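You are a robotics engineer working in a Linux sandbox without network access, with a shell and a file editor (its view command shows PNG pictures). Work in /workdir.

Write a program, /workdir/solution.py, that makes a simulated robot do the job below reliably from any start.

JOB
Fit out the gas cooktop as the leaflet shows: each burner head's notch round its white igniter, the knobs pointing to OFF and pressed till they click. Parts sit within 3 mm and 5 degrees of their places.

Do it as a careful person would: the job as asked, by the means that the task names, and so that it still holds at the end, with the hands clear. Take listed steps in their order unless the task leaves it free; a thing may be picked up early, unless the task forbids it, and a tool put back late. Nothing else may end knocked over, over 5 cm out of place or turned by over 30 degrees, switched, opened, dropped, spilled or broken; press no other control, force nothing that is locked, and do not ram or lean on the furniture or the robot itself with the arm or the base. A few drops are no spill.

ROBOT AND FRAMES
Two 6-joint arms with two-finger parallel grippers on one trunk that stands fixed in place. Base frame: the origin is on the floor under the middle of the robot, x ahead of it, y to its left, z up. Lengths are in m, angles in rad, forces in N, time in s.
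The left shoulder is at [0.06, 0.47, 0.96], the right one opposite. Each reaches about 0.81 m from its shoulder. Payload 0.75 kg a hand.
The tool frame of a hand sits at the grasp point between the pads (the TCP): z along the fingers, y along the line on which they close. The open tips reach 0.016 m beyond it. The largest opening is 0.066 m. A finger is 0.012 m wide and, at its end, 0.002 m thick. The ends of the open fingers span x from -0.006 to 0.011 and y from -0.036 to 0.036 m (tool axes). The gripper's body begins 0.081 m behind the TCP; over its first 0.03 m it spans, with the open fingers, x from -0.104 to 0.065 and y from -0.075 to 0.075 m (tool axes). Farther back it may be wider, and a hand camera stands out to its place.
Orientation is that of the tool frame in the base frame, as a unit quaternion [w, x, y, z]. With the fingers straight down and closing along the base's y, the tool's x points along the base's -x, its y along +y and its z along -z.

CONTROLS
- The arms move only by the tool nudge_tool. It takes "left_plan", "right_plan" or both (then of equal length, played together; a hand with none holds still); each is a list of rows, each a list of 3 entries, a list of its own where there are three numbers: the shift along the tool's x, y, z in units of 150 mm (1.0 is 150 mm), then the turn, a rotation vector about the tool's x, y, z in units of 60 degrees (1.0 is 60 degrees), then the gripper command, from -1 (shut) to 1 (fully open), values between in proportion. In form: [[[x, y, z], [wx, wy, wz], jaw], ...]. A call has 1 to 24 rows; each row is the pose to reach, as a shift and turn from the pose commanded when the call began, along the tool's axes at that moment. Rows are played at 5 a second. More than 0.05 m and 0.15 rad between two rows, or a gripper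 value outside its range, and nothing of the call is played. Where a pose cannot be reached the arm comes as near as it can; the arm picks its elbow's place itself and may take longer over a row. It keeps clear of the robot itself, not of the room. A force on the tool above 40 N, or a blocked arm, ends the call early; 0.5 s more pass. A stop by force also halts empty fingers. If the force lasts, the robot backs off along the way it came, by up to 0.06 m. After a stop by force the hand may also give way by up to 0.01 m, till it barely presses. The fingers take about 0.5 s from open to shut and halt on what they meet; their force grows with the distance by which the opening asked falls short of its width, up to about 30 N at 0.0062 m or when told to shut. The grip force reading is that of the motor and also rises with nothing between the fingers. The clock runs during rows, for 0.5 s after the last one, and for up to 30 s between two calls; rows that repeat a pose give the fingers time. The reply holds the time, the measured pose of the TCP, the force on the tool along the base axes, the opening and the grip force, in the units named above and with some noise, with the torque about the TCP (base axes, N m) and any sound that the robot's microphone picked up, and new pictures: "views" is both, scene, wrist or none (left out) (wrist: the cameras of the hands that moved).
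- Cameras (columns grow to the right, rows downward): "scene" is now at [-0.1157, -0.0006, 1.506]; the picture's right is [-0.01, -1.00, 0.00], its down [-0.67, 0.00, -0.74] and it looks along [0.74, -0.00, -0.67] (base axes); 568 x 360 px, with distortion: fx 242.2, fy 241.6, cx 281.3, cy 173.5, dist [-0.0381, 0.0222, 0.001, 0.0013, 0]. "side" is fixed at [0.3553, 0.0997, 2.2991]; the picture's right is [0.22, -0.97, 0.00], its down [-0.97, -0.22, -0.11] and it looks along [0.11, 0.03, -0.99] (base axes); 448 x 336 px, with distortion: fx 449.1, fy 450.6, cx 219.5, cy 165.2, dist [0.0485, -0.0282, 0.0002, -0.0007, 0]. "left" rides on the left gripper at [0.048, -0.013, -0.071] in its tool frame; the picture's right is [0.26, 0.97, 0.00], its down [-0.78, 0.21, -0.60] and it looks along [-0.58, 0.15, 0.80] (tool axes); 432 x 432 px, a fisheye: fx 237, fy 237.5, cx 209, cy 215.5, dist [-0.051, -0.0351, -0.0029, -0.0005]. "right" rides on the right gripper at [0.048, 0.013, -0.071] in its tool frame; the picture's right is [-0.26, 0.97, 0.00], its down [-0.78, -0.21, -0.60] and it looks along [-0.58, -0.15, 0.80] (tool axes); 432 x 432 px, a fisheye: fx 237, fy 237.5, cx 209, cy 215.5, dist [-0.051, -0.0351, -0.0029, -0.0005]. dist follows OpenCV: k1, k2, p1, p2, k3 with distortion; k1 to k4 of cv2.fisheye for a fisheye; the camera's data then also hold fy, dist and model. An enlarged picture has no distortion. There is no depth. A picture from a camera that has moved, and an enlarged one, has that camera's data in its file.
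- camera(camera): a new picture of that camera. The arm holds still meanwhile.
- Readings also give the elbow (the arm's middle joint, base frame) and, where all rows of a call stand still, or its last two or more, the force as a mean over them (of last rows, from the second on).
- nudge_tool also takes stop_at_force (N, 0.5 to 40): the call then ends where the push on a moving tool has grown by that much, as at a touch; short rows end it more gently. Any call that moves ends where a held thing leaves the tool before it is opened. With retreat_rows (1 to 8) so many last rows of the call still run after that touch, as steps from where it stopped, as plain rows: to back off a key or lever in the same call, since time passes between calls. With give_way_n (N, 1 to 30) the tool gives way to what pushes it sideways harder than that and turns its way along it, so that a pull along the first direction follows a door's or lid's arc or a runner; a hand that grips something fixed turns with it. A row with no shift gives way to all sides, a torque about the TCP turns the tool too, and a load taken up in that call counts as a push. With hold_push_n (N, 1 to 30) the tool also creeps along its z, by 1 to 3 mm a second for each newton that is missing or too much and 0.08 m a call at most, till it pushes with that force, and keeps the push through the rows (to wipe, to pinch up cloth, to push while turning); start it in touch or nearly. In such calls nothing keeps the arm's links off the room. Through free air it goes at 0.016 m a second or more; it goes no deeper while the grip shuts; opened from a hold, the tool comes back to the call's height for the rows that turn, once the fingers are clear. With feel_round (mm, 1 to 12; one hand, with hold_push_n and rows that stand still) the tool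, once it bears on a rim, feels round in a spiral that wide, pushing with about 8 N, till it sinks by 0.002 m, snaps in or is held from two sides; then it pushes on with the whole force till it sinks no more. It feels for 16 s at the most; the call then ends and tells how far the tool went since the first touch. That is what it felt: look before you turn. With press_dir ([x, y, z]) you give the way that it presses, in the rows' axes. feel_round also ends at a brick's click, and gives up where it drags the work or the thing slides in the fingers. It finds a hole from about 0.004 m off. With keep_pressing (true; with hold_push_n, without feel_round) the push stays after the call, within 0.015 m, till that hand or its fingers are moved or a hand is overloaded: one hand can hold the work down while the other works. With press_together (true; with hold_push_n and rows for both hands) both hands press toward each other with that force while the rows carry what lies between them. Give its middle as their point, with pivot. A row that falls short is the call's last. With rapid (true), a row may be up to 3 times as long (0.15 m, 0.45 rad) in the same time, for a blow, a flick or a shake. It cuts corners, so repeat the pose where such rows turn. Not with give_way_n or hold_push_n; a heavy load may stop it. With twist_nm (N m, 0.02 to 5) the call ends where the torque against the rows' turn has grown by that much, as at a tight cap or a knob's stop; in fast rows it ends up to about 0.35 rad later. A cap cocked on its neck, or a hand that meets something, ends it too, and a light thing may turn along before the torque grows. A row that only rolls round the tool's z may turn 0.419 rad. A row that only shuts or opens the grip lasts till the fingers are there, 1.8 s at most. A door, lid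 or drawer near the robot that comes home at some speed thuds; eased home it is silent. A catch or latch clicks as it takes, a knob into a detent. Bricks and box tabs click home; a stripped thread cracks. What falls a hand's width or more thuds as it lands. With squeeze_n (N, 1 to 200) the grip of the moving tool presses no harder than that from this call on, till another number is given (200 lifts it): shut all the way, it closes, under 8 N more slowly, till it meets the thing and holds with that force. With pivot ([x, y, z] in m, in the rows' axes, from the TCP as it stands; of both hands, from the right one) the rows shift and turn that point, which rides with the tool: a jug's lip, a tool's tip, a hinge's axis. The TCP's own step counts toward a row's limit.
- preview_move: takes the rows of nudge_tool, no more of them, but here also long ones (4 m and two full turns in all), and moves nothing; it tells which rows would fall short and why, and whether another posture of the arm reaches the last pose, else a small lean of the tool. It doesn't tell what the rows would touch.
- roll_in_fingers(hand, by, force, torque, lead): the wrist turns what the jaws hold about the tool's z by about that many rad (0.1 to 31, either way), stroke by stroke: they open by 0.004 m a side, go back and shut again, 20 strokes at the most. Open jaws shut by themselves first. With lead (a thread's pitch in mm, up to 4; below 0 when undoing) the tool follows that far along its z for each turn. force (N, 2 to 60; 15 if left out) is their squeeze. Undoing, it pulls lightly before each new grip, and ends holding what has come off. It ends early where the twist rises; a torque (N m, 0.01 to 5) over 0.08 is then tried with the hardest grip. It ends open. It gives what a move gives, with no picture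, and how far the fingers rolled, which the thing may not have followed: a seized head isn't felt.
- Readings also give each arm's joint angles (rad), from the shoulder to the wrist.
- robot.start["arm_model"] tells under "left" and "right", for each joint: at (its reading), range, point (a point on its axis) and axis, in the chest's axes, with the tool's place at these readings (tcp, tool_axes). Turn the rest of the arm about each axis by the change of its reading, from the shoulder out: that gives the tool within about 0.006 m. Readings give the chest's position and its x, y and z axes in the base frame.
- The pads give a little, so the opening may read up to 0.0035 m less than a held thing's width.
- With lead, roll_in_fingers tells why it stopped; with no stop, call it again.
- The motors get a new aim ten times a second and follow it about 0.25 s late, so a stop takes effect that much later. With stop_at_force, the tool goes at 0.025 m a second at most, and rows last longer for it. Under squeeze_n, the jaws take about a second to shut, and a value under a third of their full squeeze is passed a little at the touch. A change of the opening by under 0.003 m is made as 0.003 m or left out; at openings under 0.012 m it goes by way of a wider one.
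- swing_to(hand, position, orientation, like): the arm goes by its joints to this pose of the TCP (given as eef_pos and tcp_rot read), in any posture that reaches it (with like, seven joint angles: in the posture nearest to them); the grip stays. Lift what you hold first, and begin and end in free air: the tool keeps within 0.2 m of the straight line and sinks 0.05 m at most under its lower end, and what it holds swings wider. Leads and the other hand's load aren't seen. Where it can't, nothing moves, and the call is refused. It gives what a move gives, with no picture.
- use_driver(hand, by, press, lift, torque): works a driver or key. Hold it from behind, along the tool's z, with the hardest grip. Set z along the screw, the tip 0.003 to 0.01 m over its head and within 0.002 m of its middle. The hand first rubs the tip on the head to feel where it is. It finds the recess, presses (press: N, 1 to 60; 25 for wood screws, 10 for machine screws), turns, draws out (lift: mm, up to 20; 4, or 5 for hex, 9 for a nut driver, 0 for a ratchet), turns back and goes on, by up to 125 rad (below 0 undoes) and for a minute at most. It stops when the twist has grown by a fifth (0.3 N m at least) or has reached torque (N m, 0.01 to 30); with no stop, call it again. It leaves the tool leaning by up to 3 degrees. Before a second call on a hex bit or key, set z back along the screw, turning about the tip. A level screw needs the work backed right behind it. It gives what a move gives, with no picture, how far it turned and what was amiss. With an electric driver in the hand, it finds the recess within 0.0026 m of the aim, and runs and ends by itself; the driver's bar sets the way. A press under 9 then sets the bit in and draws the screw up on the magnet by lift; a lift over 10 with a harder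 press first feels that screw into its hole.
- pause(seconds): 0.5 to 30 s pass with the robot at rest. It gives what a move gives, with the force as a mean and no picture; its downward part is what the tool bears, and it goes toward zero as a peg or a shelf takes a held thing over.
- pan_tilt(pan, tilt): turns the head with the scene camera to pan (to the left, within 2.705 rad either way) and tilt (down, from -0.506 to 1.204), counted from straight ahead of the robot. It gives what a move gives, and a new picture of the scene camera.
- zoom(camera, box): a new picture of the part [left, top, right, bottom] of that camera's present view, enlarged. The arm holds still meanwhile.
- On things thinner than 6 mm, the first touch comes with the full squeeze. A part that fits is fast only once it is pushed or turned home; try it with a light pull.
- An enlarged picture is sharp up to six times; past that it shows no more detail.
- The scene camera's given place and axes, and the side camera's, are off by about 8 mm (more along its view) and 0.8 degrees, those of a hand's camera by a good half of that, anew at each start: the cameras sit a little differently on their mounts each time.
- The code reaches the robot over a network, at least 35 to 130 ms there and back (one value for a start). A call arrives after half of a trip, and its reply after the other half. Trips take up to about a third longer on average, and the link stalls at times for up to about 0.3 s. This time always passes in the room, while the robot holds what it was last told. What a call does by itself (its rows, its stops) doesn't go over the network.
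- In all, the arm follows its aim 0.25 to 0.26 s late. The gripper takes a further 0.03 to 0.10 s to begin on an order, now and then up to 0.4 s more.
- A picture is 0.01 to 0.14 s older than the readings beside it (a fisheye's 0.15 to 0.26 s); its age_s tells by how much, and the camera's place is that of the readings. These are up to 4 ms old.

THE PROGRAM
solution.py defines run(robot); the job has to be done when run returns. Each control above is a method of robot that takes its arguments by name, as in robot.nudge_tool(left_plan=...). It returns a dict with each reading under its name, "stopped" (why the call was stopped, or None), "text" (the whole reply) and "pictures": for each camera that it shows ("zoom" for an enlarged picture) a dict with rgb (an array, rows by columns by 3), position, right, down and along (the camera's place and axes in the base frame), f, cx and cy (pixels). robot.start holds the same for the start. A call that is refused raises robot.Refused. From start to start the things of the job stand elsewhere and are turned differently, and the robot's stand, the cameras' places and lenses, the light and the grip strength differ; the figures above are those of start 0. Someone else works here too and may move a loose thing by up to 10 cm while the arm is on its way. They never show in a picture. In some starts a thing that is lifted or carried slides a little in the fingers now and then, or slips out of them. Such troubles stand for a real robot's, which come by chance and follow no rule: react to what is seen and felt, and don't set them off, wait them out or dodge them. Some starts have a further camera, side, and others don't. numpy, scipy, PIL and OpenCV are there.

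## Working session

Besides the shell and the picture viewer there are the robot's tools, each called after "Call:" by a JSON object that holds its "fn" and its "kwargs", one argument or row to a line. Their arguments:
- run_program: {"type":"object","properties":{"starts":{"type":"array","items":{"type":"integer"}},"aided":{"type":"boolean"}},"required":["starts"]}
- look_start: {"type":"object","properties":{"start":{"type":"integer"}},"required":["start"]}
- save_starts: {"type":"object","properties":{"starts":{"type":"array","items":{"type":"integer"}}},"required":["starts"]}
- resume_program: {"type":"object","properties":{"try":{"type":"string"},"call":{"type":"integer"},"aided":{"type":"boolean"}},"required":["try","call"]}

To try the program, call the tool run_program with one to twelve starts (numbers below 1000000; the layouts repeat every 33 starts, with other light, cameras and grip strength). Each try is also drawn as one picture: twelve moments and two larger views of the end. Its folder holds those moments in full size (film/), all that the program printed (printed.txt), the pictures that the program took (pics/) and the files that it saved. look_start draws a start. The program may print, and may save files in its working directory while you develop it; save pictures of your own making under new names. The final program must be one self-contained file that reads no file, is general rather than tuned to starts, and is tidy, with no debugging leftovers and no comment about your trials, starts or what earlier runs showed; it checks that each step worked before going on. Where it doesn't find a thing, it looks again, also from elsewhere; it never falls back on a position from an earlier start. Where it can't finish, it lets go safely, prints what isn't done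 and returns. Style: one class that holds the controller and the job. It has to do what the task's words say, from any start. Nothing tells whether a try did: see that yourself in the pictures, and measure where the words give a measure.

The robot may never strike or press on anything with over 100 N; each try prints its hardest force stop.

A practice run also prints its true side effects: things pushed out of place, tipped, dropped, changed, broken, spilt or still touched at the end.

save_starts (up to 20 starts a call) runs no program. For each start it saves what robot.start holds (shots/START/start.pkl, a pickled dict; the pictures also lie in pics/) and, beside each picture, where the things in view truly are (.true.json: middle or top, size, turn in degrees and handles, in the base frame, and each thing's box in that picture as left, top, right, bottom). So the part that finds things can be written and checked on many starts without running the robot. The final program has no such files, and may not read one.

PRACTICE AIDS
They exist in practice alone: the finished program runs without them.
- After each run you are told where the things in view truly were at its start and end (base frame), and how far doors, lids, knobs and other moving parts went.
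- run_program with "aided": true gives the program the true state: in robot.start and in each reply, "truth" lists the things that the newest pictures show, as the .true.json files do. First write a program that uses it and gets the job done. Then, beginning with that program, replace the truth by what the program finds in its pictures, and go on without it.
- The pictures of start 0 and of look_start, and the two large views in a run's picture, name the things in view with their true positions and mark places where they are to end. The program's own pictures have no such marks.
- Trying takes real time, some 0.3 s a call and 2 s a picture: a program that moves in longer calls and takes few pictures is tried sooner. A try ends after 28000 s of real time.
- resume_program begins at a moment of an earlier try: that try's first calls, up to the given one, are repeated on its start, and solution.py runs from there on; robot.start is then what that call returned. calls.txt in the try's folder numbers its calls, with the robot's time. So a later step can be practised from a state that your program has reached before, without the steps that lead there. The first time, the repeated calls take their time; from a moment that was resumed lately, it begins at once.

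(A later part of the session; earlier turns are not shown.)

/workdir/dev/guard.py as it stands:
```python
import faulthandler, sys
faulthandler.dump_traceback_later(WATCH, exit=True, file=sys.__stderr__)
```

```bash
cd /workdir; ls; wc -l src/*.py dev/t_*.py; cat dev/build.py; cat dev/t_harness.py; cat dev/t_a.py
```

```text
dev
lay.py
pics
runs
shots
solution.py
src
start0
  155 src/a_geom.py
  200 src/b_vision.py
  175 src/c_parts.py
  161 src/d_move.py
  292 src/e_see.py
   81 src/f_plan.py
  149 src/g_handle.py
   30 src/h_job.py
   21 dev/t_a.py
   20 dev/t_b.py
   61 dev/t_collect.py
   32 dev/t_fr.py
   89 dev/t_harness.py
   13 dev/t_start.py
 1479 total
import glob,sys
src=''.join(open(f).read() for f in sorted(glob.glob('/workdir/src/*.py')))
if len(sys.argv)>1:
    src+='\nWATCH=%s\n'%(sys.argv[2] if len(sys.argv)>2 else 900)+open('/workdir/dev/guard.py').read()+open('/workdir/dev/t_harness.py').read()+open(f'/workdir/dev/t_{sys.argv[1]}.py').read()
compile(src,'s','exec'); open('/workdir/solution.py','w').write(src); print(src.count('\n'),'lines')


import pickle, time, os, sys, traceback
np.set_printoptions(precision=1, suppress=True, linewidth=200)
LOG=open('log.txt','w',buffering=1)
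def log(*a): print(*a,file=LOG)
SHAPES={s.name:s for s,_ in STEPS}
def fmt(v): return '[%s | %s]'%(' '.join('%.1f'%x for x in v[:3]*1e3),' '.join('%.1f'%x for x in v[3:]/DEG))
class Dev(CooktopFitter):
    n=0; npic=0; truth=None
    def call(s,control,**kw):
        r=CooktopFitter.call(s,control,**kw); s.n+=1
        if r.get('truth'):
            s.truth=r['truth']
            for t in s.truth:
                if t['name']=='gas cooktop': s.known={'hob':t}
        if r.get('stopped'): log(s.n,'STOP',r['stopped'])
        extra=[l for l in r.get('text','').split('\n') if l and 'joints allow' not in l and not l.startswith(('left_','right_','clock','chest','head pan','truth'))]
        if extra and control not in('camera','zoom','pan_tilt'): log(s.n,'TEXT',' / '.join(extra)[:300])
        return r
    def state(s):
        d=dict(vars(s)); d.pop('robot'); d['reading']={k:v for k,v in s.reading.items() if k!='pictures'}
        d['parts']=[dict(vars(p),shape=p.shape.name) for p in s.parts]; d['held']=s.held and dict(vars(s.held),part=[i for i,p in enumerate(s.parts) if p is s.held.part][0])
        return d
    def restore(s,d):
        vars(s).update(d); s.leaflet=d['leaflet'] if 'leaflet' in d else flat(*s.hob[:3,3],0); s.parts=[Record(**dict(p,shape=SHAPES[p['shape']])) for p in d['parts']]
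        for p,(_,(x,y,z,yaw)) in zip(s.parts,STEPS): p.place=flat(x*MM,y*MM,z*MM,yaw*DEG)
        s.held=d['held'] and Record(**dict(d['held'],part=s.parts[d['held']['part']]))
    def mark(s,name=''):
        pickle.dump(s.state(),open(f'state_{s.n}.pkl','wb')); log('=== MARK',s.n,name,'t',s.reading['clock'],'cpu',round(time.process_time()))
    def resume(s):
        if s.robot.start['clock']<1: return False
        import glob
        st=s.robot.start; key=lambda r: np.r_[r['left_eef_pos'],r['right_eef_pos'],r['left_joint angles'],r['right_joint angles'],r['clock']*1e-3]
        fs=sorted(glob.glob('/workdir/runs/*/state_*.pkl'),reverse=True); log('start',st['clock'],st['left_eef_pos'],len(fs),os.getcwd())
        ds=[pickle.load(open(f,'rb')) for f in fs]; e=[norm(key(d['reading'])-key(st)) for d in ds]; i=int(np.argmin(e))
        s.restore(ds[i]); s.target=ds[i].get('target',{h:s.tool(h) for h in HANDS}); s.n=int(fs[i].split('_')[-1][:-4]); log('resumed',fs[i],e[i]); return True
    def hand_view(s,hand,picture=None,reading=None):
        if picture is None:
            picture=s.call('camera',camera=hand)['pictures'][hand]
            pickle.dump((hand,picture,s.state()),open(f'view_{s.n}.pkl','wb'))
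        v=CooktopFitter.hand_view(s,hand,picture,reading); v.rgb=picture['rgb']; v.n=s.n; v.im=np.array(v.rgb,np.uint8).copy(); return v
    def draw(s,v,shape,T,col,E=None):
        E=visible_edges(v,shape,T) if E is None else E
        for u in project(v,apply(T,E[:,:3])): cv2.circle(v.im,(int(u[0]*16),int(u[1]*16)),9,col,-1,cv2.LINE_AA,4)
        cv2.imwrite(f'fit_{v.n:04d}.png',v.im[...,::-1])
    def locate_hob(s,v):
        H=s.hob; f=CooktopFitter.locate_hob(s,v); log(s.n,' hob',fmt(untwist(inv(H)@f.pose)),'sup %.2f %d'%(f.support,f.count)); s.draw(v,COOKTOP,f.pose,(0,255,0),s.hob_edges(v,f.pose)); return f
    def locate_part(s,v,part,expected,*a,**k):
        f=CooktopFitter.locate_part(s,v,part,expected,*a,**k); log(s.n,' part',part.shape.name,fmt(gap(f.pose,expected)),'sup %.2f %d'%(f.support,f.count)); s.draw(v,part.shape,f.pose,(255,0,255)); return f
    def locate_held(s,v):
        g=s.held.grip; f=CooktopFitter.locate_held(s,v); log(s.n,' held',fmt(gap(inv(v.tool)@f.pose,g)),'sup %.2f %d'%(f.support,f.count),'tilt %.1f'%(tilt_of(f.pose)/DEG),'op',s.opening(s.held.hand)); s.draw(v,s.held.part.shape,f.pose,(255,0,255)); return f
    def miss(s,hand,T,points):
        e=CooktopFitter.miss(s,hand,T,points); log(s.n,'   miss',e[np.argmax(norm(e,axis=1))]*1e3,'F',s.reading[hand+'_wrist_force']); return e
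    def scene_view(s):
        v=CooktopFitter.scene_view(s); pickle.dump((v,s.state()),open(f'scene_{s.n}.pkl','wb')); return v

    def rel(s,goal,tag=''):
        f=s.look_at_load(True); hand=s.held.hand
        log(s.n,'  >>',tag,'part vs goal',fmt(gap(s.tool(hand)@s.held.grip,s.hob@goal)),'cmd-read',fmt(gap(s.command[hand],s.read_pose(hand))),'F',s.reading[hand+'_wrist_force'])
    def zoomat(s,h,point,half,name):
        v=CooktopFitter.hand_view(s,h); u=project(v,point); box=[int(u[0]-half),int(u[1]-half),int(u[0]+half),int(u[1]+half)]
        r=s.call('zoom',camera=h,box=box); p=r['pictures']['zoom']; cv2.imwrite(name+'.png',np.array(p['rgb'])[...,::-1])
        base=camera_pose(s.call('camera',camera=h)['pictures'][h]); pose=v.pose@inv(base)@camera_pose(p)
        pickle.dump((p,pose,s.state()),open(name+'.pkl','wb'))

    known={}
    def true_error(s,part):
        """Truth: the part against its place, in the cooktop's axes."""
        if not s.truth: return None
        hob=s.known.get('hob'); name=part.shape.name
        ts=[t for t in s.truth if name in t['name'] and not (name=='knob' and 'bezel' in t['name'])]
        if not ts or not hob: return None
        H=flat(*hob['centre'][:2],0.786,(hob['yaw']+90)*DEG); G=H@part.place
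        t=min(ts,key=lambda t:norm(np.array(t['centre'])-G[:3,3])); e=(np.array(t['centre'])-G[:3,3]-[0,0,t['size'][2]/2])@H[:3,:3]
        dy=wrap((t['yaw']-hob['yaw'])*DEG,part.shape.period)/DEG if part.shape.period else 0
        return '(%.1f %.1f %.1f tilt %s yaw %.0f)'%(*(e*1e3),t['tilt'],dy)
    def plan(s,part):
        b=CooktopFitter.plan(s,part)
        log('PLAN',[i for i,p in enumerate(s.parts) if p is part][0],part.shape.name,b.hand,'lean %.0f cost %.1f'%(np.arccos(-b.hold[2,2])/DEG,b.cost),'final' if b.final else 'stage %s'%(b.target[:3,3]*1e3)); return b
    def inspect(s,hand,part,goal):
        e=CooktopFitter.inspect(s,hand,part,goal); log(s.n,'INSPECT',part.shape.name,'ok' if e else 'BAD',fmt(s.error),'TRUE',s.true_error(part)); return e
    def insert(s,goal):
        e=CooktopFitter.insert(s,goal); log(s.n,'INSERT',s.held.part.shape.name,e,'TRUE',s.true_error(s.held.part)); return e
    def lower(s,target,beyond):
        h=s.held.hand; a=gap(s.tool(h)@s.held.grip,target); r=CooktopFitter.lower(s,target,beyond)
        log(s.n,' lower',fmt(a),'->',fmt(gap(s.tool(h)@s.held.grip,target)),'F',r[h+'_wrist_force']); return r
    def relax(s,h):
        a=s.tool(h); F=s.reading[h+'_wrist_force']; CooktopFitter.relax(s,h); log(s.n,' relax',F,'->',s.reading[h+'_wrist_force'],fmt(gap(s.tool(h),a)))
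def run(robot):
    s=Dev(robot); s.resume(); h='left'
    def rep(tag):
        q=inverse(h,s.read_pose(h)); F=np.array(s.reading[h+'_wrist_force']); R=turn('z',q[0])[:3,:3]; e=gap(s.tool(h),s.target[h]); t=s.known['hob']
        log(s.n,tag,'q3 %.2f err r,t,z %s rot %s F %s op %.4f hob %s %s'%(q[2],e[:3]@R*1e3,e[3:]@R/DEG,F@R,s.opening(h),t['centre'][:2],t['yaw']))
    try:
      s.park('right')
      for lean,down in ((17,0.012),(25,0.02)):
        pose=lambda: flat(*apply(s.hob,np.array([[28-LEG,-118+LEG,0]])*MM)[0],0)
        P=pose(); az=azimuth_of(h,P[:3,3]); hold=aim(az,lean*DEG)@shift(-0.008,0,-0.016)
        tips=np.array([(0.003,k*0.017,0.016) for k in (1,-1)])
        s.travel(h,shift(z=0.045)@pose()@hold,0.034); s.locate_hob(s.hand_view(h))
        s.settle(h,shift(z=0.012)@pose()@hold,tips,0.0015); rep('above')
        s.glide(h,np.array([0,0,-0.016]),0.004); rep('down')
        s.set_jaw(h,0.0,squeeze_n=200); rep('pinched'); s.hand_view(h)
        r=np.array([np.cos(az),np.sin(az),0])
        s.glide(h,-0.015*r-[0,0,down-0.004],0.003); rep('ramp')
        for k in range(4): s.glide(h,-0.01*r,0.003); rep('pull')
        s.hand_view(h); s.relax(h); rep('relaxed'); s.set_jaw(h,0.034); s.rise(h,0.045); s.set_jaw(h,0.034)
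        s.hob=shift(*(s.tool(h)@inv(hold)@inv(pose()))[:2,3])@s.hob if 0 else flat(*s.known['hob']['centre'][:2],s.hob[2,3],(s.known['hob']['yaw']+90)*DEG)
    except Exception: traceback.print_exc(file=LOG); print('EXC')
```

```bash
cd /workdir; cat src/a_geom.py src/b_vision.py
```

```text
"""Fits out a two-burner gas cooktop: drip rings, heads, caps, grates, bezels, knobs."""
from types import SimpleNamespace as Record

import cv2
import numpy as np
from scipy.optimize import least_squares
from scipy.spatial.transform import Rotation

MM = 1e-3
DEG = np.pi / 180
HANDS = ('left', 'right')


# ---------------------------------------------------------------- poses (4 x 4, also in stacks)

def shift(x=0.0, y=0.0, z=0.0):
    x, y, z = np.broadcast_arrays(x, y, z)
    T = np.tile(np.eye(4), x.shape + (1, 1))
    T[..., 0, 3], T[..., 1, 3], T[..., 2, 3] = x, y, z
    return T


def turn(axis, angle):
    i, j = {'x': (1, 2), 'y': (2, 0), 'z': (0, 1)}[axis]
    T = np.tile(np.eye(4), np.shape(angle) + (1, 1))
    T[..., i, i] = T[..., j, j] = np.cos(angle)
    T[..., j, i] = np.sin(angle)
    T[..., i, j] = -np.sin(angle)
    return T


def flat(x, y, z, yaw):
    return shift(x, y, z) @ turn('z', yaw)


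def twist(v):
    """Pose from a shift and a rotation vector."""
    T = shift(*v[:3])
    T[:3, :3] = Rotation.from_rotvec(v[3:]).as_matrix()
    return T


def untwist(T):
    return np.r_[T[:3, 3], Rotation.from_matrix(T[:3, :3]).as_rotvec()]


def gap(A, B):
    """Shift and rotation vector, in the base axes, that lead from pose B to pose A."""
    return np.r_[A[:3, 3] - B[:3, 3], Rotation.from_matrix(A[:3, :3] @ B[:3, :3].T).as_rotvec()]


def nudged(T, v):
    """T moved by a shift and turned in place by a rotation vector, both in the base axes."""
    out = twist(np.r_[0, 0, 0, v[3:]]) @ T
    out[:3, 3] = T[:3, 3] + v[:3]
    return out


def apply(T, points):
    return points @ np.swapaxes(T[..., :3, :3], -1, -2) + T[..., None, :3, 3]


def yaw_of(T):
    return np.arctan2(T[..., 1, 0] - T[..., 0, 1], T[..., 0, 0] + T[..., 1, 1])


def tilt_of(T):
    return np.arccos(np.clip(T[2, 2], -1, 1))


def wrap(angle, period=2 * np.pi):
    return (angle + period / 2) % period - period / 2


def grid(*axes):
    return np.stack(np.meshgrid(*axes, indexing='ij'), -1).reshape(-1, len(axes))


def span(half, step):
    return np.arange(-half, half + step / 2, step)


inv = np.linalg.inv
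norm = np.linalg.norm
DOWN = np.diag([-1.0, 1.0, -1.0, 1.0])


def aim(azimuth, lean, roll=0.0):
    """Tool orientation: fingers down, their tips swung by lean toward the azimuth."""
    return turn('z', azimuth) @ turn('y', -np.asarray(lean)) @ DOWN @ turn('z', roll)


# ---------------------------------------------------------------- the arm

SHOULDER = {'left': np.array([0.06, 0.47, 0.96]), 'right': np.array([0.06, -0.47, 0.96])}
UPPER_ARM, FOREARM, HAND, CRANK = 0.3058, 0.3000, 0.1997, 0.1961
FLANGE = turn('y', -np.pi / 2) @ DOWN
JOINT_LOW = np.array([-1.7, -1.5, 0.42, -2.2, 0.28, -2.95])
JOINT_HIGH = np.array([1.7, 1.18, 2.85, 2.2, 2.1, 2.95])
JOINT_STOPS = np.array([-3.0, -1.8, 0.25, -3.0, 0.0, -3.04]), np.array([3.0, 1.215, 3.09, 3.0, 2.19, 3.04])
MAX_OPENING = 0.066


def forward(hand, q):
    q = np.moveaxis(q, -1, 0)
    elbow = shift(*SHOULDER[hand]) @ turn('z', q[0]) @ turn('y', q[1] + CRANK - np.pi / 2) @ shift(UPPER_ARM)
    wrist = elbow @ turn('y', q[2] - CRANK) @ shift(FOREARM)
    return wrist @ turn('x', q[3]) @ turn('y', q[4]) @ turn('x', q[5]) @ FLANGE @ shift(z=HAND)


def inverse(hand, T):
    """Joint angles, elbow up; out of reach, the elbow's angle comes out below its limit."""
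    w = T[..., :3, 3] - HAND * T[..., :3, 2] - SHOULDER[hand]
    azimuth, out = np.arctan2(w[..., 1], w[..., 0]), np.hypot(w[..., 0], w[..., 1])
    cos = (out ** 2 + w[..., 2] ** 2 - UPPER_ARM ** 2 - FOREARM ** 2) / (2 * UPPER_ARM * FOREARM)
    bend = np.arccos(np.clip(cos, -1, 1))
    rise = np.arctan2(w[..., 2], out) + np.arctan2(FOREARM * np.sin(bend), UPPER_ARM + FOREARM * np.cos(bend))
    M = turn('y', rise - bend) @ turn('z', -azimuth) @ T @ FLANGE.T
    return np.stack([azimuth, np.pi / 2 - CRANK - rise, bend + CRANK, np.arctan2(M[..., 1, 0], -M[..., 2, 0]),
                     np.arccos(np.clip(M[..., 0, 0], -1, 1)), np.arctan2(M[..., 0, 1], M[..., 0, 2])], -1)


def joint_room(q):
    """Angle by which the tightest joint stays inside its limits."""
    return np.minimum(q - JOINT_LOW, JOINT_HIGH - q).min(-1)


def within_reach(hand, T):
    """The poses, drawn toward the shoulder as far as needed to leave the elbow a little bent."""
    w = T[..., :3, 3] - HAND * T[..., :3, 2] - SHOULDER[hand]
    out = np.hypot(w[..., 0], w[..., 1])
    share = np.minimum(np.sqrt(0.603 ** 2 - w[..., 2] ** 2) / out - 1, 0)
    return shift(w[..., 0] * share, w[..., 1] * share) @ T


def joint_lag(q, load):
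    """Angles by which the joints sag under the arm's weight and a load (kg), and by which friction makes them trail."""
    upper, fore = UPPER_ARM * np.sin(q[1] + CRANK), FOREARM * np.sin(q[1] + q[2])
    wrist = turn('y', q[1] + q[2] - np.pi / 2) @ turn('x', q[3])
    fingers = (wrist @ turn('y', q[4]))[:3, 0]
    out, weight = HAND * fingers[0], np.cross(fingers, [0, 0, -1])
    sag = np.array([0, 0.42 + 3.44 * upper + 0.28 * fore + 0.17 * out, -0.26 + 3.04 * fore + 0.51 * out,
                    0.33 * weight @ wrist[:3, 0], 0.44 * weight @ wrist[:3, 1] - 0.04, 0])
    reach = upper + fore + out
    sag += load * np.array([0, 2.9 * reach, 1.6 * (fore + out), 1.6 * weight @ wrist[:3, 0], 1.6 * weight @ wrist[:3, 1], 0])
    friction = [max(0.48 - 0.47 * reach, 0.2), 1.55 * reach - 0.04, 0.25 + 0.55 * (fore + out), 0.19, 0.16, 0.25]
    return sag * DEG, np.array(friction) * DEG


def azimuth_of(hand, point):
    return np.arctan2(point[..., 1] - SHOULDER[hand][1], point[..., 0] - SHOULDER[hand][0])


def distance_of(hand, point):
    return norm(point[..., :2] - SHOULDER[hand][:2], axis=-1)


# ---------------------------------------------------------------- shapes
# A solid is an upright tube or box. An edge sample is a point, a tangent and the way it shows: always, or only
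# where it is the outline, of something black or of something glossy.

CREASE, BLACK, GLOSSY = 0, 1, 2


def tube(inner, outer, low, high, x=0.0, y=0.0):
    return np.r_[0, np.array([x, y, inner, outer, low, high]) * MM]


def box(half_x, half_y, low, high, x=0.0, y=0.0):
    return np.r_[1, np.array([x, y, half_x, half_y, low, high]) * MM]


def circle(radius, z, x=0.0, y=0.0, count=48, skip=0.0, shows=CREASE):
    a = skip + (np.arange(count) + 0.5) * (2 * np.pi - 2 * skip) / count
    points = np.c_[x + radius * np.cos(a), y + radius * np.sin(a), np.full(count, z)] * MM
    return np.c_[points, -np.sin(a), np.cos(a), np.zeros(count), np.full(count, shows)]


def line(start, end, count, shows=CREASE):
    start, end = np.array(start) * MM, np.array(end) * MM
    points = start + (end - start) * (np.arange(count)[:, None] + 0.5) / count
    return np.c_[points, np.tile(np.r_[(end - start) / norm(end - start), shows], (count, 1))]


def black_edges(solid, count):
    """Rims of a black tube, or the long edges of a black box."""
    x, y, a, b, low, high = solid[1:] / MM
    if not solid[0]:
        return np.vstack([circle(r, z, x, y, count, shows=BLACK) for r in (a, b) if r for z in (low, high)])
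    along, across = (np.array([a, 0, 0]), np.array([0, b, 0]))[::1 if a > b else -1]
    middles = [np.array([x, y, z]) + side * across for side in (-1, 1) for z in (low, high)]
    return np.vstack([line(m - along, m + along, count, BLACK) for m in middles])


def flanks(radius, low, high, x=0.0, y=0.0, count=24, shows=BLACK):
    """Upright lines all round a cylinder, of which a view keeps those on its outline."""
    feet = circle(radius, low, x, y, count)[:, :3] / MM
    return np.vstack([line(foot, foot + [0, 0, high - low], 4, shows) for foot in feet])


def first_hit(solids, origin, rays):
    """Multiple of each ray at which it first meets one of the solids."""
    rays = np.where(np.abs(rays) < 1e-9, 1e-9, rays)
    square = rays[:, 0] ** 2 + rays[:, 1] ** 2

    def slab(axis, low, high):
        a, b = (low - origin[axis]) / rays[:, axis], (high - origin[axis]) / rays[:, axis]
        return np.minimum(a, b), np.maximum(a, b)

    def cylinder(x, y, radius):
        middle = ((x - origin[0]) * rays[:, 0] + (y - origin[1]) * rays[:, 1]) / square
        half = middle ** 2 - ((origin[0] - x) ** 2 + (origin[1] - y) ** 2 - radius ** 2) / square
        root = np.sqrt(np.maximum(half, 0))
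        return np.where(half > 0, middle - root, np.inf), np.where(half > 0, middle + root, -np.inf)

    nearest = np.full(len(rays), np.inf)
    for is_box, x, y, a, b, low, high in solids:
        enter, leave = slab(2, low, high)
        for lo, hi in [slab(0, x - a, x + a), slab(1, y - b, y + b)] if is_box else [cylinder(x, y, b)]:
            enter, leave = np.maximum(enter, lo), np.minimum(leave, hi)
        if a and not is_box:
            lo, hi = cylinder(x, y, a)
            enter = np.where((enter > lo) & (enter < hi), hi, enter)
        nearest = np.where((enter < leave) & (enter > 0), np.minimum(nearest, enter), nearest)
    return nearest


# ---------------------------------------------------------------- pictures

def camera_pose(picture):
    u, _, v = np.linalg.svd(np.array([picture['right'], picture['down'], picture['along']]).T)
    T = shift(*picture['position'])
    T[:3, :3] = u @ v
    return T


def make_view(picture, pose):
    rgb = np.asarray(picture['rgb'], np.float32)
    view = Record(pose=pose, focal=np.array([picture['f'], picture.get('fy', picture['f'])]),
                  centre=np.array([picture['cx'], picture['cy']]),
                  fisheye=picture['dist'] if picture.get('model') == 'fisheye' else None,
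                  image=cv2.GaussianBlur(rgb, (0, 0), 0.6), valid=np.zeros(rgb.shape[:2], np.uint8))
    view.log = np.log(cv2.GaussianBlur(rgb, (0, 0), 0.9) + 25)
    view.valid[4:-4, 4:-4] = 1
    if view.fisheye is not None:
        rows, columns = np.indices(view.valid.shape)
        view.valid[np.hypot(columns - view.centre[0], rows - view.centre[1]) > 0.92 * view.focal[0]] = 0
    return view


def project(view, points):
    X = (points - view.pose[:3, 3]) @ view.pose[:3, :3]
    if view.fisheye is None:
        return X[..., :2] / np.maximum(X[..., 2:], 1e-3) * view.focal + view.centre
    radius = np.maximum(norm(X[..., :2], axis=-1, keepdims=True), 1e-9)
    angle = np.arctan2(radius, X[..., 2:])
    bent = angle * np.polyval(np.r_[view.fisheye[::-1], 1], np.minimum(angle, 1.2) ** 2)
    return X[..., :2] / radius * bent * view.focal + view.centre


def sample(image, pixels):
    """Nearest pixels of an image; places outside it take its border."""
    columns = np.clip(pixels[..., 0] + 0.5, 0, image.shape[1] - 1).astype(np.int32)
    rows = np.clip(pixels[..., 1] + 0.5, 0, image.shape[0] - 1).astype(np.int32)
    return image[rows, columns]


def image_normals(view, points, tangents):
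    pixels = project(view, points)
    along = project(view, points + 1e-4 * tangents) - pixels
    return pixels, along[:, ::-1] * [-1, 1] / np.maximum(norm(along, axis=1, keepdims=True), 1e-9)


def visible_edges(view, shape, T, others=(), edges=None):
    """Edge samples of a shape at pose T that the view can show, each with the sign of the brightness step
    along its normal (0 if unknown). Others are pairs of solids and pose that may stand in the way."""
    edges = shape.edges if edges is None else edges
    points, tangents = apply(T, edges[:, :3]), edges[:, 3:6] @ T[:3, :3].T
    pixels, normals = image_normals(view, points, tangents)
    keep = sample(view.valid, pixels) > 0
    edges, points, tangents, pixels, normals = (a[keep] for a in (edges, points, tangents, pixels, normals))
    eye = view.pose[:3, 3]
    side = np.cross(points - eye, tangents)
    side /= np.maximum(norm(side, axis=1, keepdims=True), 1e-12)
    gain = ((project(view, points + 1e-4 * side) - pixels) * normals).sum(1, keepdims=True) / 1e-4
    side /= np.where(np.abs(gain) < 1e-6, 1e-6, gain)

    def hits(solids, pose, offsets):
        rays = np.vstack([points - eye + k * side for k in offsets]) @ pose[:3, :3]
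        return first_hit(solids, (eye - pose[:3, 3]) @ pose[:3, :3], rays).reshape(len(offsets), -1)

    keep = hits(shape.solids, T, (-0.2, 0.2)).max(0) > 0.995
    for solids, pose in others:
        keep &= hits(solids, pose, (-2.0, 2.0)).min(0) > 0.985
    far_back, back, front, far_front = hits(shape.outlined, T, (-1.5, -0.1, 0.1, 1.5)) < 3
    keep &= (edges[:, 6] == CREASE) | ((back != front) & (back == far_back) & (front == far_front))
    return np.c_[edges[:, :6], np.where(edges[:, 6] == BLACK, np.where(back, 1, -1), 0)][keep]


def find_steps(view, pixels, normals, signs, reach):
    """Offset along each normal to the brightness or colour step nearby, and the trust in it."""
    offsets = np.arange(-reach - 1.5, reach + 1.51, 0.5)
    grid = (pixels[:, None] + normals[:, None] * offsets[:, None]).astype(np.float32)
    values = cv2.remap(view.image, grid[..., 0], grid[..., 1], cv2.INTER_CUBIC, borderMode=cv2.BORDER_REPLICATE)
    slope = (values[:, 4:] - values[:, :-4]) / 2
    size = np.where(signs[:, None] * slope.sum(2) < 0, 0, norm(slope, axis=2) / np.sqrt(3))
    before, here, after = size[:, :-2], size[:, 1:-1], size[:, 2:]
    offsets = offsets[3:-3]
    peaks = np.where((here >= before) & (here > after), here, 0)
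    best = np.arange(len(pixels)), np.argmax(np.sqrt(peaks) * np.exp(-0.6 * (offsets / reach) ** 2), axis=1)
    bulge = np.minimum(before[best] - 2 * here[best] + after[best], -1e-6)
    fine = 0.5 * np.clip(0.5 * (before[best] - after[best]) / bulge, -1, 1)
    return offsets[best[1]] + fine, np.clip(peaks[best] / 4 - 1, 0, 1)


def track(view, choose_edges, start, prior, spread, reaches=(6, 4, 3, 2, 2), axes=np.eye(3)):
    """Pose at which a shape's edges lie on the picture's. Spread is the prior's uncertainty, along and about the
    axes (rows, in the shape's frame). Support is the share of edge samples found within a pixel."""
    T, fit = start, Record(pose=start, support=0.0, count=0, weight=np.zeros((6, 6)))
    stiffness = np.kron(np.eye(2), axes).T @ np.diag(1 / np.square(spread)) @ np.kron(np.eye(2), axes)
    for index, reach in enumerate(reaches):
        if index % 2 == 0:
            edges = choose_edges(T)
        if len(edges) < 8:
            return fit
        pixels, normals = image_normals(view, apply(T, edges[:, :3]), edges[:, 3:6] @ T[:3, :3].T)
        offsets, trust = find_steps(view, pixels, normals, edges[:, 6], reach)
        J = np.stack([((project(view, apply(T @ twist(1e-5 * e), edges[:, :3])) - pixels) * normals).sum(1) / 1e-5
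                      for e in np.eye(6)], 1)
        drift, change = untwist(inv(prior) @ T), np.zeros(6)
        for scale in np.array([0.6, 0.4, 0.25, 0.25]) * reach:
            w = trust / (1 + ((offsets - J @ change) / scale) ** 2) ** 2
            w *= 4 / max(1.0, w.sum() / 40)
            weight = J.T @ (J * w[:, None])
            change = np.linalg.solve(weight + stiffness, J.T @ (w * offsets) - stiffness @ drift)
        T = T @ twist(change)
        found = (np.abs(offsets - J @ change) < 1.0) * trust
        fit = Record(pose=T, support=found.mean(), count=found.sum(), weight=weight)
    return fit


def sweep(view, edges, poses, half_width, enough=0.7):
    """Mean contrast across the edges, for each of many poses of their shape."""
    edges = edges[np.abs(edges[:, 5]) < 0.5]
    if len(edges) < 4:
        return np.zeros(len(poses))
    edges = edges[np.linspace(0, len(edges) - 1, min(len(edges), 90)).astype(int)]
    across = np.c_[edges[:, 4], -edges[:, 3], np.zeros(len(edges))] * half_width
    scores = []
    for chunk in np.array_split(poses, len(poses) // 2000 + 1):
        a, b = (project(view, apply(chunk, edges[:, :3] + k * across)) for k in (-1, 1))
        step = sample(view.log, b) - sample(view.log, a)
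        contrast = np.where(edges[:, 6] == 0, norm(step, axis=2), step.sum(2) * edges[:, 6] / np.sqrt(3))
        scores.append((np.clip(contrast / enough, -1, 1) * sample(view.valid, a)).mean(1))
    return np.concatenate(scores)
```

```bash
cd /workdir; cat src/c_parts.py src/d_move.py
```

```text
# ---------------------------------------------------------------- the things, in mm
# The cooktop's origin is the middle of its plate; x points away from the knobs, y toward the large burner.
# A part's origin is the middle of its foot; x points along a head's notch and a knob's white line.

TABLE = 0.74
PLATE = 46
BURNERS = {'large': (28, 118), 'small': (28, -118)}
STEMS = ((-99.8, 45), (-99.8, -45))
LEG = 77.9
CORNERS = [(1, 1), (-1, 1), (-1, -1), (1, -1)]


def cooktop_shape():
    sockets = [tube(5.8, 9.2, 0, 3.9, x + a * LEG, y + b * LEG) for x, y in BURNERS.values() for a, b in CORNERS]
    black = sockets + [tube(0, 10.9, 0, 4.3, x, y) for x, y in STEMS]
    solids = black + [box(134.8, 229.6, -PLATE, -1.4), box(131, 226, -1.4, 0)] + [tube(0, 3, 0, 21.5, x, y) for x, y in STEMS]
    edges = [black_edges(solid, 20) for solid in black]
    rim = [(134.8 * a, 229.6 * b, -1.4) for a, b in CORNERS]
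    edges += [line(rim[i - 1], rim[i], 16) for i in range(4)]
    for (x, y), radius in zip(BURNERS.values(), (29.5, 24.5)):
        solids += [tube(0, 34, 0, 4, x, y), tube(11.7, radius, 0, 15.5, x, y), tube(0, 2, 0, 28.5, x + 5 - radius, y)]
    return Record(name='cooktop', solids=solids, outlined=black, edges=np.vstack(edges))


def underside(solids):
    """Points all over the lower faces of the solids, with some room under those that bear nothing."""
    points = []
    for is_box, x, y, a, b, low, _ in solids / np.r_[1, np.full(6, MM)]:
        low = max(low - 4, 0)
        if is_box:
            points += [(x + i, y + j, low) for i, j in grid(span(a, min(a, 8)), span(b, min(b, 8)))]
        else:
            points += [p for r in np.linspace(b, a, int((b - a) / 8) + 1) for p in circle(r, low, x, y, 4 + int(r))[:, :3] / MM]
    return np.array(points) * MM


def part_shape(name, solids, edges, face, holds, **more):
    """Face: points on its top. Mark: the edges that tell its turn. Period: the turn after which it is the same,
    0 if round. Pegs: the points that have to meet their holes. Depth: how far they sink in."""
    shape = Record(name=name, solids=solids, outlined=solids, face=face[:, :3], mark=None, period=0.0, brass=False,
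                   pegs=np.zeros((1, 3)), radius=max(np.hypot(s[1], s[2]) + s[4] for s in solids),
                   height=max(s[6] for s in solids), holds=np.array([h[0] for h in holds]),
                   effort=np.array([h[1] for h in holds]), sole=underside(solids), weight=0.0)
    vars(shape).update(more)
    shape.plain = np.vstack(edges)
    shape.edges = shape.plain if shape.mark is None else np.vstack([shape.plain, shape.mark])
    return shape


def pinch(point, orientation):
    """Tool pose that has the point between the pads, 5 mm from the tips."""
    return shift(*np.array(point) * MM) @ orientation @ shift(-0.003, 0, -0.011)


def disc_holds(lowest, avoid=()):
    """Holds across the diameter, with the tips no lower than that, each with a cost."""
    holds = []
    for azimuth in np.arange(0, 360, 15):
        if any(abs(wrap(azimuth + 90 - angle, 180)) < 25 for angle in avoid):
            continue
        for lean in np.array([-18, -9, 0, 9, 17, 24, 30, 35, 40, 45, 49]) * DEG:
            z = lowest + 5 * (np.cos(lean) + abs(np.sin(lean)))
            holds.append((pinch((0, 0, z), aim(azimuth * DEG, lean)), 6 * lean ** 2 + 3 * max(0, -lean)))
    return holds


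def ring_shape():
    solids = [tube(34.7, 53, 1.3, 3.5), tube(52, 55, 3.5, 5), tube(55, 58, 5, 9), tube(58, 61.2, 9, 12.6),
              tube(61.2, 64.2, 12.6, 14.2)]
    edges = [circle(64.2, z, count=64, shows=GLOSSY) for z in (12.6, 14.2)] + [circle(61.2, 14.2)]
    edges += [circle(34.7, z, shows=GLOSSY) for z in (1.3, 3.5)]
    holds = [(turn('z', azimuth * DEG) @ pinch((-60.3, 0, 10), aim(0, 27 * DEG, roll * DEG)), 0.0)
             for azimuth in np.arange(0, 360, 15) for roll in (-90, 90)]
    return part_shape('drip ring', solids, edges, circle(46, 3.5, count=12), holds, width=0.003, opening=0.022,
                      squeeze=30, depth=0.005, clear=0.028)


def head_shape(size, radius):
    solids = [tube(14.4, radius, 17.3, 23.6), tube(0, radius, 10, 17.3), tube(0, 11, 0, 10)]
    edges = [circle(radius, 23.6), circle(14.4, 24), circle(14.4, 17.3), circle(7.8, 17.3, count=32),
             circle(radius, 17), circle(radius, 10, shows=GLOSSY)]
    notch = [(radius - 0.5, 4.1, 24), (radius - 8.2, 4.1, 24), (radius - 8.2, -4.1, 24), (radius - 0.5, -4.1, 24)]
    return part_shape(size + ' burner head', solids, edges, circle(19, 24, count=12), disc_holds(12.5, [0]),
                      mark=np.vstack([line(a, b, 6) for a, b in zip(notch, notch[1:])]), period=2 * np.pi, brass=True,
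                      pegs=np.array([(0, 0, 0), (radius - 5, 0, 10)]) * MM, width=2 * radius * MM,
                      opening=MAX_OPENING, squeeze=20, depth=0.0096, clear=0.013)


def cap_shape(size, radius):
    solids = [tube(0, radius, 5.8, 12.6), tube(0, 13.5, 0, 5.8)]
    edges = [circle(radius, 5.8, count=64, shows=GLOSSY), circle(radius, 12.6, count=64)]
    return part_shape(size + ' burner cap', solids, edges, circle(radius - 6, 12, count=12), disc_holds(4.5),
                      width=2 * radius * MM, opening=MAX_OPENING, squeeze=14, depth=0.006, clear=0.007, height=0.014)


def grate_shape():
    frame = [box(82.2, 3.85, 37.4, 45.5, 0, side * LEG) for side in (1, -1)]
    frame += [box(3.85, 82.2, 37.4, 45.5, side * LEG, 0) for side in (1, -1)]
    prongs = [box(29.5, 3.07, 42.1, 51, side * 52.1, 0) for side in (1, -1)]
    prongs += [box(3.07, 29.5, 42.1, 51, 0, side * 52.1) for side in (1, -1)]
    legs = [tube(0, 4.17, 0, 37.4, a * LEG, b * LEG) for a, b in CORNERS]
    edges = [black_edges(bar, 14) for bar in frame] + [black_edges(bar, 8) for bar in prongs]
    edges += [black_edges(leg, 8) for leg in legs] + [flanks(4.17, 0, 37.4, a * LEG, b * LEG) for a, b in CORNERS]
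    face = np.array([(a * x, b * y, 44) for a, b in CORNERS for x, y in ((LEG, 40), (40, LEG), (50, 0), (0, 50))])
    holds = [(turn('z', quarter * np.pi / 2) @ pinch((-29, 0, 46), aim(0, lean * DEG)), 6 * (lean * DEG) ** 2)
             for quarter in range(4) for lean in (0, 9, 17, 24, 30, 35, 40, 45, 50)]
    return part_shape('grate', frame + prongs + legs, edges, face * MM, holds, period=np.pi / 2, radius=0.116,
                      pegs=np.array([(a * LEG, b * LEG, 0) for a, b in CORNERS]) * MM, width=0.006, opening=0.026,
                      squeeze=200, depth=0.0035, clear=0.004, weight=0.5)


def bezel_shape():
    edges = [circle(23, 7.8), circle(11.3, 8), circle(11.3, 0.2, count=16, shows=GLOSSY)]
    return part_shape('bezel', [tube(11.3, 23, 0.2, 7.8)], edges, circle(17, 8, count=12), disc_holds(1.2),
                      width=0.046, opening=0.062, squeeze=14, depth=0.005, clear=0.030)


def knob_shape():
    edges = [circle(16.9, 23.4, shows=GLOSSY), circle(18, 0, shows=GLOSSY)]
    stripe = [(15, 1.75, 24.5), (1.7, 1.75, 24.5), (1.7, -1.75, 24.5), (15, -1.75, 24.5)]
    mark = np.vstack([line(a, b, count) for a, b, count in zip(stripe, stripe[1:], (10, 2, 10))])
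    return part_shape('knob', [tube(0, 16.9, 0, 23.4), tube(0, 18, 0, 1)], edges, circle(10, 24, count=12),
                      disc_holds(9, [0]), mark=mark, period=2 * np.pi, width=0.035, opening=0.052, squeeze=200,
                      depth=0.02, clear=0.022, height=0.025)


COOKTOP, RING, GRATE, BEZEL, KNOB = cooktop_shape(), ring_shape(), grate_shape(), bezel_shape(), knob_shape()
HEADS = {'large': head_shape('large', 29.7), 'small': head_shape('small', 24.7)}
CAPS = {'large': cap_shape('large', 30), 'small': cap_shape('small', 25)}
LEAFLET = [box(60, 250, -PLATE, top, front + 60, 15) for front, top in ((165, 5), (190, 60), (220, 130), (255, 220))]

# The leaflet's steps: the part, and its place as x, y, z and turn on the cooktop.
STEPS = ([(RING, (*BURNERS[size], 0, 0)) for size in BURNERS]
         + [(HEADS[size], (*BURNERS[size], 6, 180)) for size in BURNERS]
         + [(CAPS[size], (*BURNERS[size], 24, 0)) for size in BURNERS]
         + [(GRATE, (*BURNERS[size], 0, 0)) for size in BURNERS]
         + [(BEZEL, (*stem, 0, 0)) for stem in STEMS] + [(KNOB, (*stem, 8, 0)) for stem in STEMS])

# A finger, from the line on which the tips meet: its pointed end and its root, as convex hulls.
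FINGER = [np.array([(8, 0, 16), (-2, 0, 16), (8, 1.6, 16), (-2, 1.6, 16), (17, 21.5, -28), (-25, 6, -50),
                    (10, 3, -35), (-20, 30, -50)]) * MM,
          np.array([(16, 3, -30), (16, 32, -30), (22, 3, -40), (22, 32, -40), (20, 3, -60), (20, 45, -60),
                    (-35, 6, -66), (-35, 45, -66)]) * MM]


def finger_points(opening):
    """Points all through the hulls of both fingers, in the tool frame."""
    share = np.linspace(0, 1, 6)[:, None, None, None]
    filled = [(hull[:, None] * share + hull * (1 - share)).reshape(-1, 3) for hull in FINGER]
    return [(points + [0, opening / 2, 0]) * [1, side, 1] for points in filled for side in (1, -1)]


def finger_edges(opening):
    edges = []
    for side in (1, -1):
        y = opening / 2 / MM - 0.1
        back, tip, far = (8, side * (y + 1.6), 15.8), (8, side * y, 15.8), (-1.9, side * y, 15.8)
        outline = np.vstack([line((15.1, side * (y + 17.6), -20), back, 20), line(tip, far, 12),
                             line(far, (-21.6, side * (y + 5.5), -40), 20)])
        outline[:, 6] = side
        edges.append(outline)
    return np.vstack(edges)


def hand_points(opening):
    """Points on the outside of the fingers, and on the gripper's body with its camera."""
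    fingers = [(x, side * (opening / 2 / MM + y), z) for side in (1, -1)
               for z, xs, ys in ((16, (-2, 3, 8), (0, 1.6)), (6, (-5, 10), (0, 6)), (-10, (-11, 13), (2, 13)),
                                 (-30, (-18, 18), (4, 30)), (-60, (-28, 22), (4, 45))) for x in xs for y in ys]
    body = [(x, y, z) for x in (-104, -60, -20, 20) for y in (-75, -40, 0, 40, 75) for z in (-81, -111)
            if x > -100 or abs(y) < 50]
    body += [(x, y, z) for x, z in ((40, -64), (66, -78)) for y in (-30, -10, 10, 30)]
    return np.array(fingers) * MM, np.array(body) * MM


class Setback(Exception):
    """A step went otherwise than planned; the job looks again and plans anew."""


class CooktopFitter:
    """Drives both arms by what the cameras show, and works through the leaflet's steps."""

    def __init__(self, robot):
        self.robot = robot
        self.reading = robot.start
        self.command = {hand: self.read_pose(hand) for hand in HANDS}
        self.target = dict(self.command)
        self.heading = {hand: np.zeros(6) for hand in HANDS}
        self.jaw = dict.fromkeys(HANDS, MAX_OPENING)
        self.parked = dict.fromkeys(HANDS, False)
        self.offsets = {hand: np.zeros(6) for hand in HANDS}
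        self.mount = {}
        self.scene = self.scene_fix = None
        self.hob = None
        self.table = self.leaflet = None
        self.parts = [Record(shape=shape, place=flat(x * MM, y * MM, z * MM, yaw * DEG), pose=None, fitted=False)
                      for shape, (x, y, z, yaw) in STEPS]
        self.held = None

    # ------------------------------------------------------------ readings and motion

    def call(self, control, **arguments):
        reply = getattr(self.robot, control)(**arguments)
        if 'left_eef_pos' in reply:
            self.reading = reply
        return reply

    def read_pose(self, hand):
        T = shift(*self.reading[hand + '_eef_pos'])
        T[:3, :3] = Rotation.from_quat(np.roll(self.reading[hand + '_tcp_rot'], -1)).as_matrix()
        return T

    def opening(self, hand):
        return self.reading[hand + '_opening']

    @staticmethod
    def rejoint(hand, T, offsets):
        """The pose that the tool takes when these angles are added to its joints."""
        q = inverse(hand, T)
        return forward(hand, q + offsets) @ inv(forward(hand, q)) @ T

    def tool(self, hand):
        """Where the tool truly is."""
        return self.rejoint(hand, self.read_pose(hand), self.offsets[hand])

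    def order_for(self, hand, before, T):
        """The pose to command so that the tool goes on from one true pose to the next, against sag and friction."""
        start, q = inverse(hand, np.array([before, T]))
        self.heading[hand] = np.clip(self.heading[hand] + (q - start) / (0.06 * DEG), -1, 1)
        sag, friction = joint_lag(q, self.held.part.shape.weight if self.held and self.held.hand == hand else 0.0)
        return forward(hand, np.clip(q + self.heading[hand] * friction - sag - self.offsets[hand], *JOINT_STOPS))

    def play(self, hand, poses, opening=None, **options):
        """Takes the tool through the poses, with rows between them where they lie far apart."""
        if opening is not None:
            self.jaw[hand] = opening
        self.parked[hand] = False
        rows = []
        for pose in poses:
            before, step = self.target[hand], gap(pose, self.target[hand])
            count = int(max(norm(step[:3]) / 0.04, norm(step[3:]) / 0.12)) + 1
            for share in np.arange(1, count + 1) / count:
                T = nudged(before, step * share)
                rows += self.bridge(rows[-1] if rows else self.command[hand], self.order_for(hand, self.target[hand], T))
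                self.target[hand] = T
        jaw = float(np.clip(2 * self.jaw[hand] / MAX_OPENING - 1, -1, 1))
        for first in range(0, len(rows), 24):
            steps = [untwist(inv(self.command[hand]) @ row) for row in rows[first:first + 24]]
            plan = [[(s[:3] / 0.15).tolist(), (s[3:] / (60 * DEG)).tolist(), jaw] for s in steps]
            reply = self.call('nudge_tool', **{hand + '_plan': plan}, **options)
            self.command[hand] = rows[first + len(steps) - 1]
            if reply['stopped'] or 'reach' in reply['text'] or 'commanded pose is now' in reply['text']:
                self.command[hand], self.target[hand] = self.read_pose(hand), self.tool(hand)
                raise Setback(reply['stopped'] or 'a pose was out of reach')
        return reply

    @staticmethod
    def bridge(before, pose):
        """Rows from one commanded pose to the next, none of them too long."""
        step = gap(pose, before)
        count = int(max(norm(step[:3]) / 0.049, norm(step[3:]) / 0.147)) + 1
        return [nudged(before, step * (i + 1) / count) for i in range(count)]

    def set_jaw(self, hand, opening, **options):
        self.play(hand, [self.target[hand]] * 2, opening, **options)

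    def relax(self, hand):
        """Takes back whatever the tool presses with, and leaves it where it is."""
        self.target[hand], self.heading[hand] = self.tool(hand), np.zeros(6)
        self.play(hand, [self.target[hand]] * 2)

    def glide(self, hand, way, step=0.005, **options):
        """Moves the tool by a shift in the base axes, in short rows."""
        shares = np.linspace(0, 1, int(norm(way) / step) + 2)[1:]
        return self.play(hand, list(shift(*np.outer(way, shares)) @ self.target[hand]), **options)

    def rise(self, hand, height):
        """Straight up by so much, and back toward the shoulder as far as the reach demands."""
        self.glide(hand, gap(within_reach(hand, shift(z=height) @ self.target[hand]), self.target[hand])[:3], 0.012)

    def travel(self, hand, T, opening=None):
        """Takes the empty hand to T by its joints, high enough to pass over everything."""
        ends = inverse(hand, np.array([self.target[hand], T]))
        heights, points = self.height_map(margin=0.012), np.vstack(hand_points(MAX_OPENING))
        count = int(np.abs(ends[1] - ends[0]).max() / 0.12) + 2
        line_of = np.linspace(0, 1, count + 1)[:, None]
        for lift in np.arange(0, 0.4, 0.025):
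            raised = ends - [0, lift, 0, 0, 0, 0]
            path = forward(hand, raised[0] + (raised[1] - raised[0]) * line_of)
            if self.clearance(heights, path, points).min() > 0.025:
                break
        self.play(hand, ([path[0]] if lift else []) + list(path) + [T] * 3, opening)

    def park(self, hand):
        if not self.parked[hand]:
            self.travel(hand, self.parking_pose(hand))
            self.parked[hand] = True

    @staticmethod
    def parking_pose(hand):
        return shift(*SHOULDER[hand]) @ turn('z', 0.5 if hand == 'left' else 0.08) @ shift(0.27, 0, 0.09) @ DOWN

    def swing_home(self, hand):
        """Parks the arm from free air by an absolute move, after which its commanded pose is known for certain."""
        T, mirror = self.parking_pose(hand), -1 if hand == 'left' else 1
        q = inverse(hand, T)
        reply = self.call('swing_to', hand=hand, position=T[:3, 3].tolist(),
                          orientation=np.roll(Rotation.from_matrix(T[:3, :3]).as_quat(), 1).tolist(),
                          like=[mirror * q[0], q[1], 0.0, q[2], mirror * q[3], q[4], mirror * q[5]])
        self.command[hand] = self.read_pose(hand) if reply['stopped'] else T
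        self.target[hand] = self.tool(hand)
        self.parked[hand] = not reply['stopped']

    def miss(self, hand, T, points):
        """How far these points of the tool frame are from where they would be at pose T."""
        return apply(self.tool(hand), points) - apply(T, points)

    def settle(self, hand, T, points, tolerance, headroom=0.01, tries=10):
        """Comes down onto T from so far above. The joints stick, so each gets a run-up from the same side
        every time, which makes the error repeat; it is taken off the next approach."""
        goal = T
        for attempt in range(tries):
            way = shift(z=np.linspace(headroom, 0, int(headroom / 0.005) + 2)) @ goal
            above, q = inverse(hand, way[[0, -1]])
            side = np.where(np.abs(above - q) > 0.2 * DEG, np.sign(above - q), [1, -1, -1, 1, 1, 1])
            self.play(hand, [way[0], self.rejoint(hand, way[0], side * 0.5 * DEG), *way])
            error = self.miss(hand, T, points)
            sideways = norm(error[:, :2], axis=1).max()
            if sideways < tolerance * (1 + 0.12 * attempt) and np.abs(error[:, 2]).max() < 0.0025 + tolerance:
                return True
            change = gap(T, self.tool(hand)) * (0.8 if sideways > 0.003 else 1 / (2 + attempt / 2))
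            change[2] = np.clip(change[2], -0.003, 0.008)
            goal = nudged(goal, change)
        return False
```

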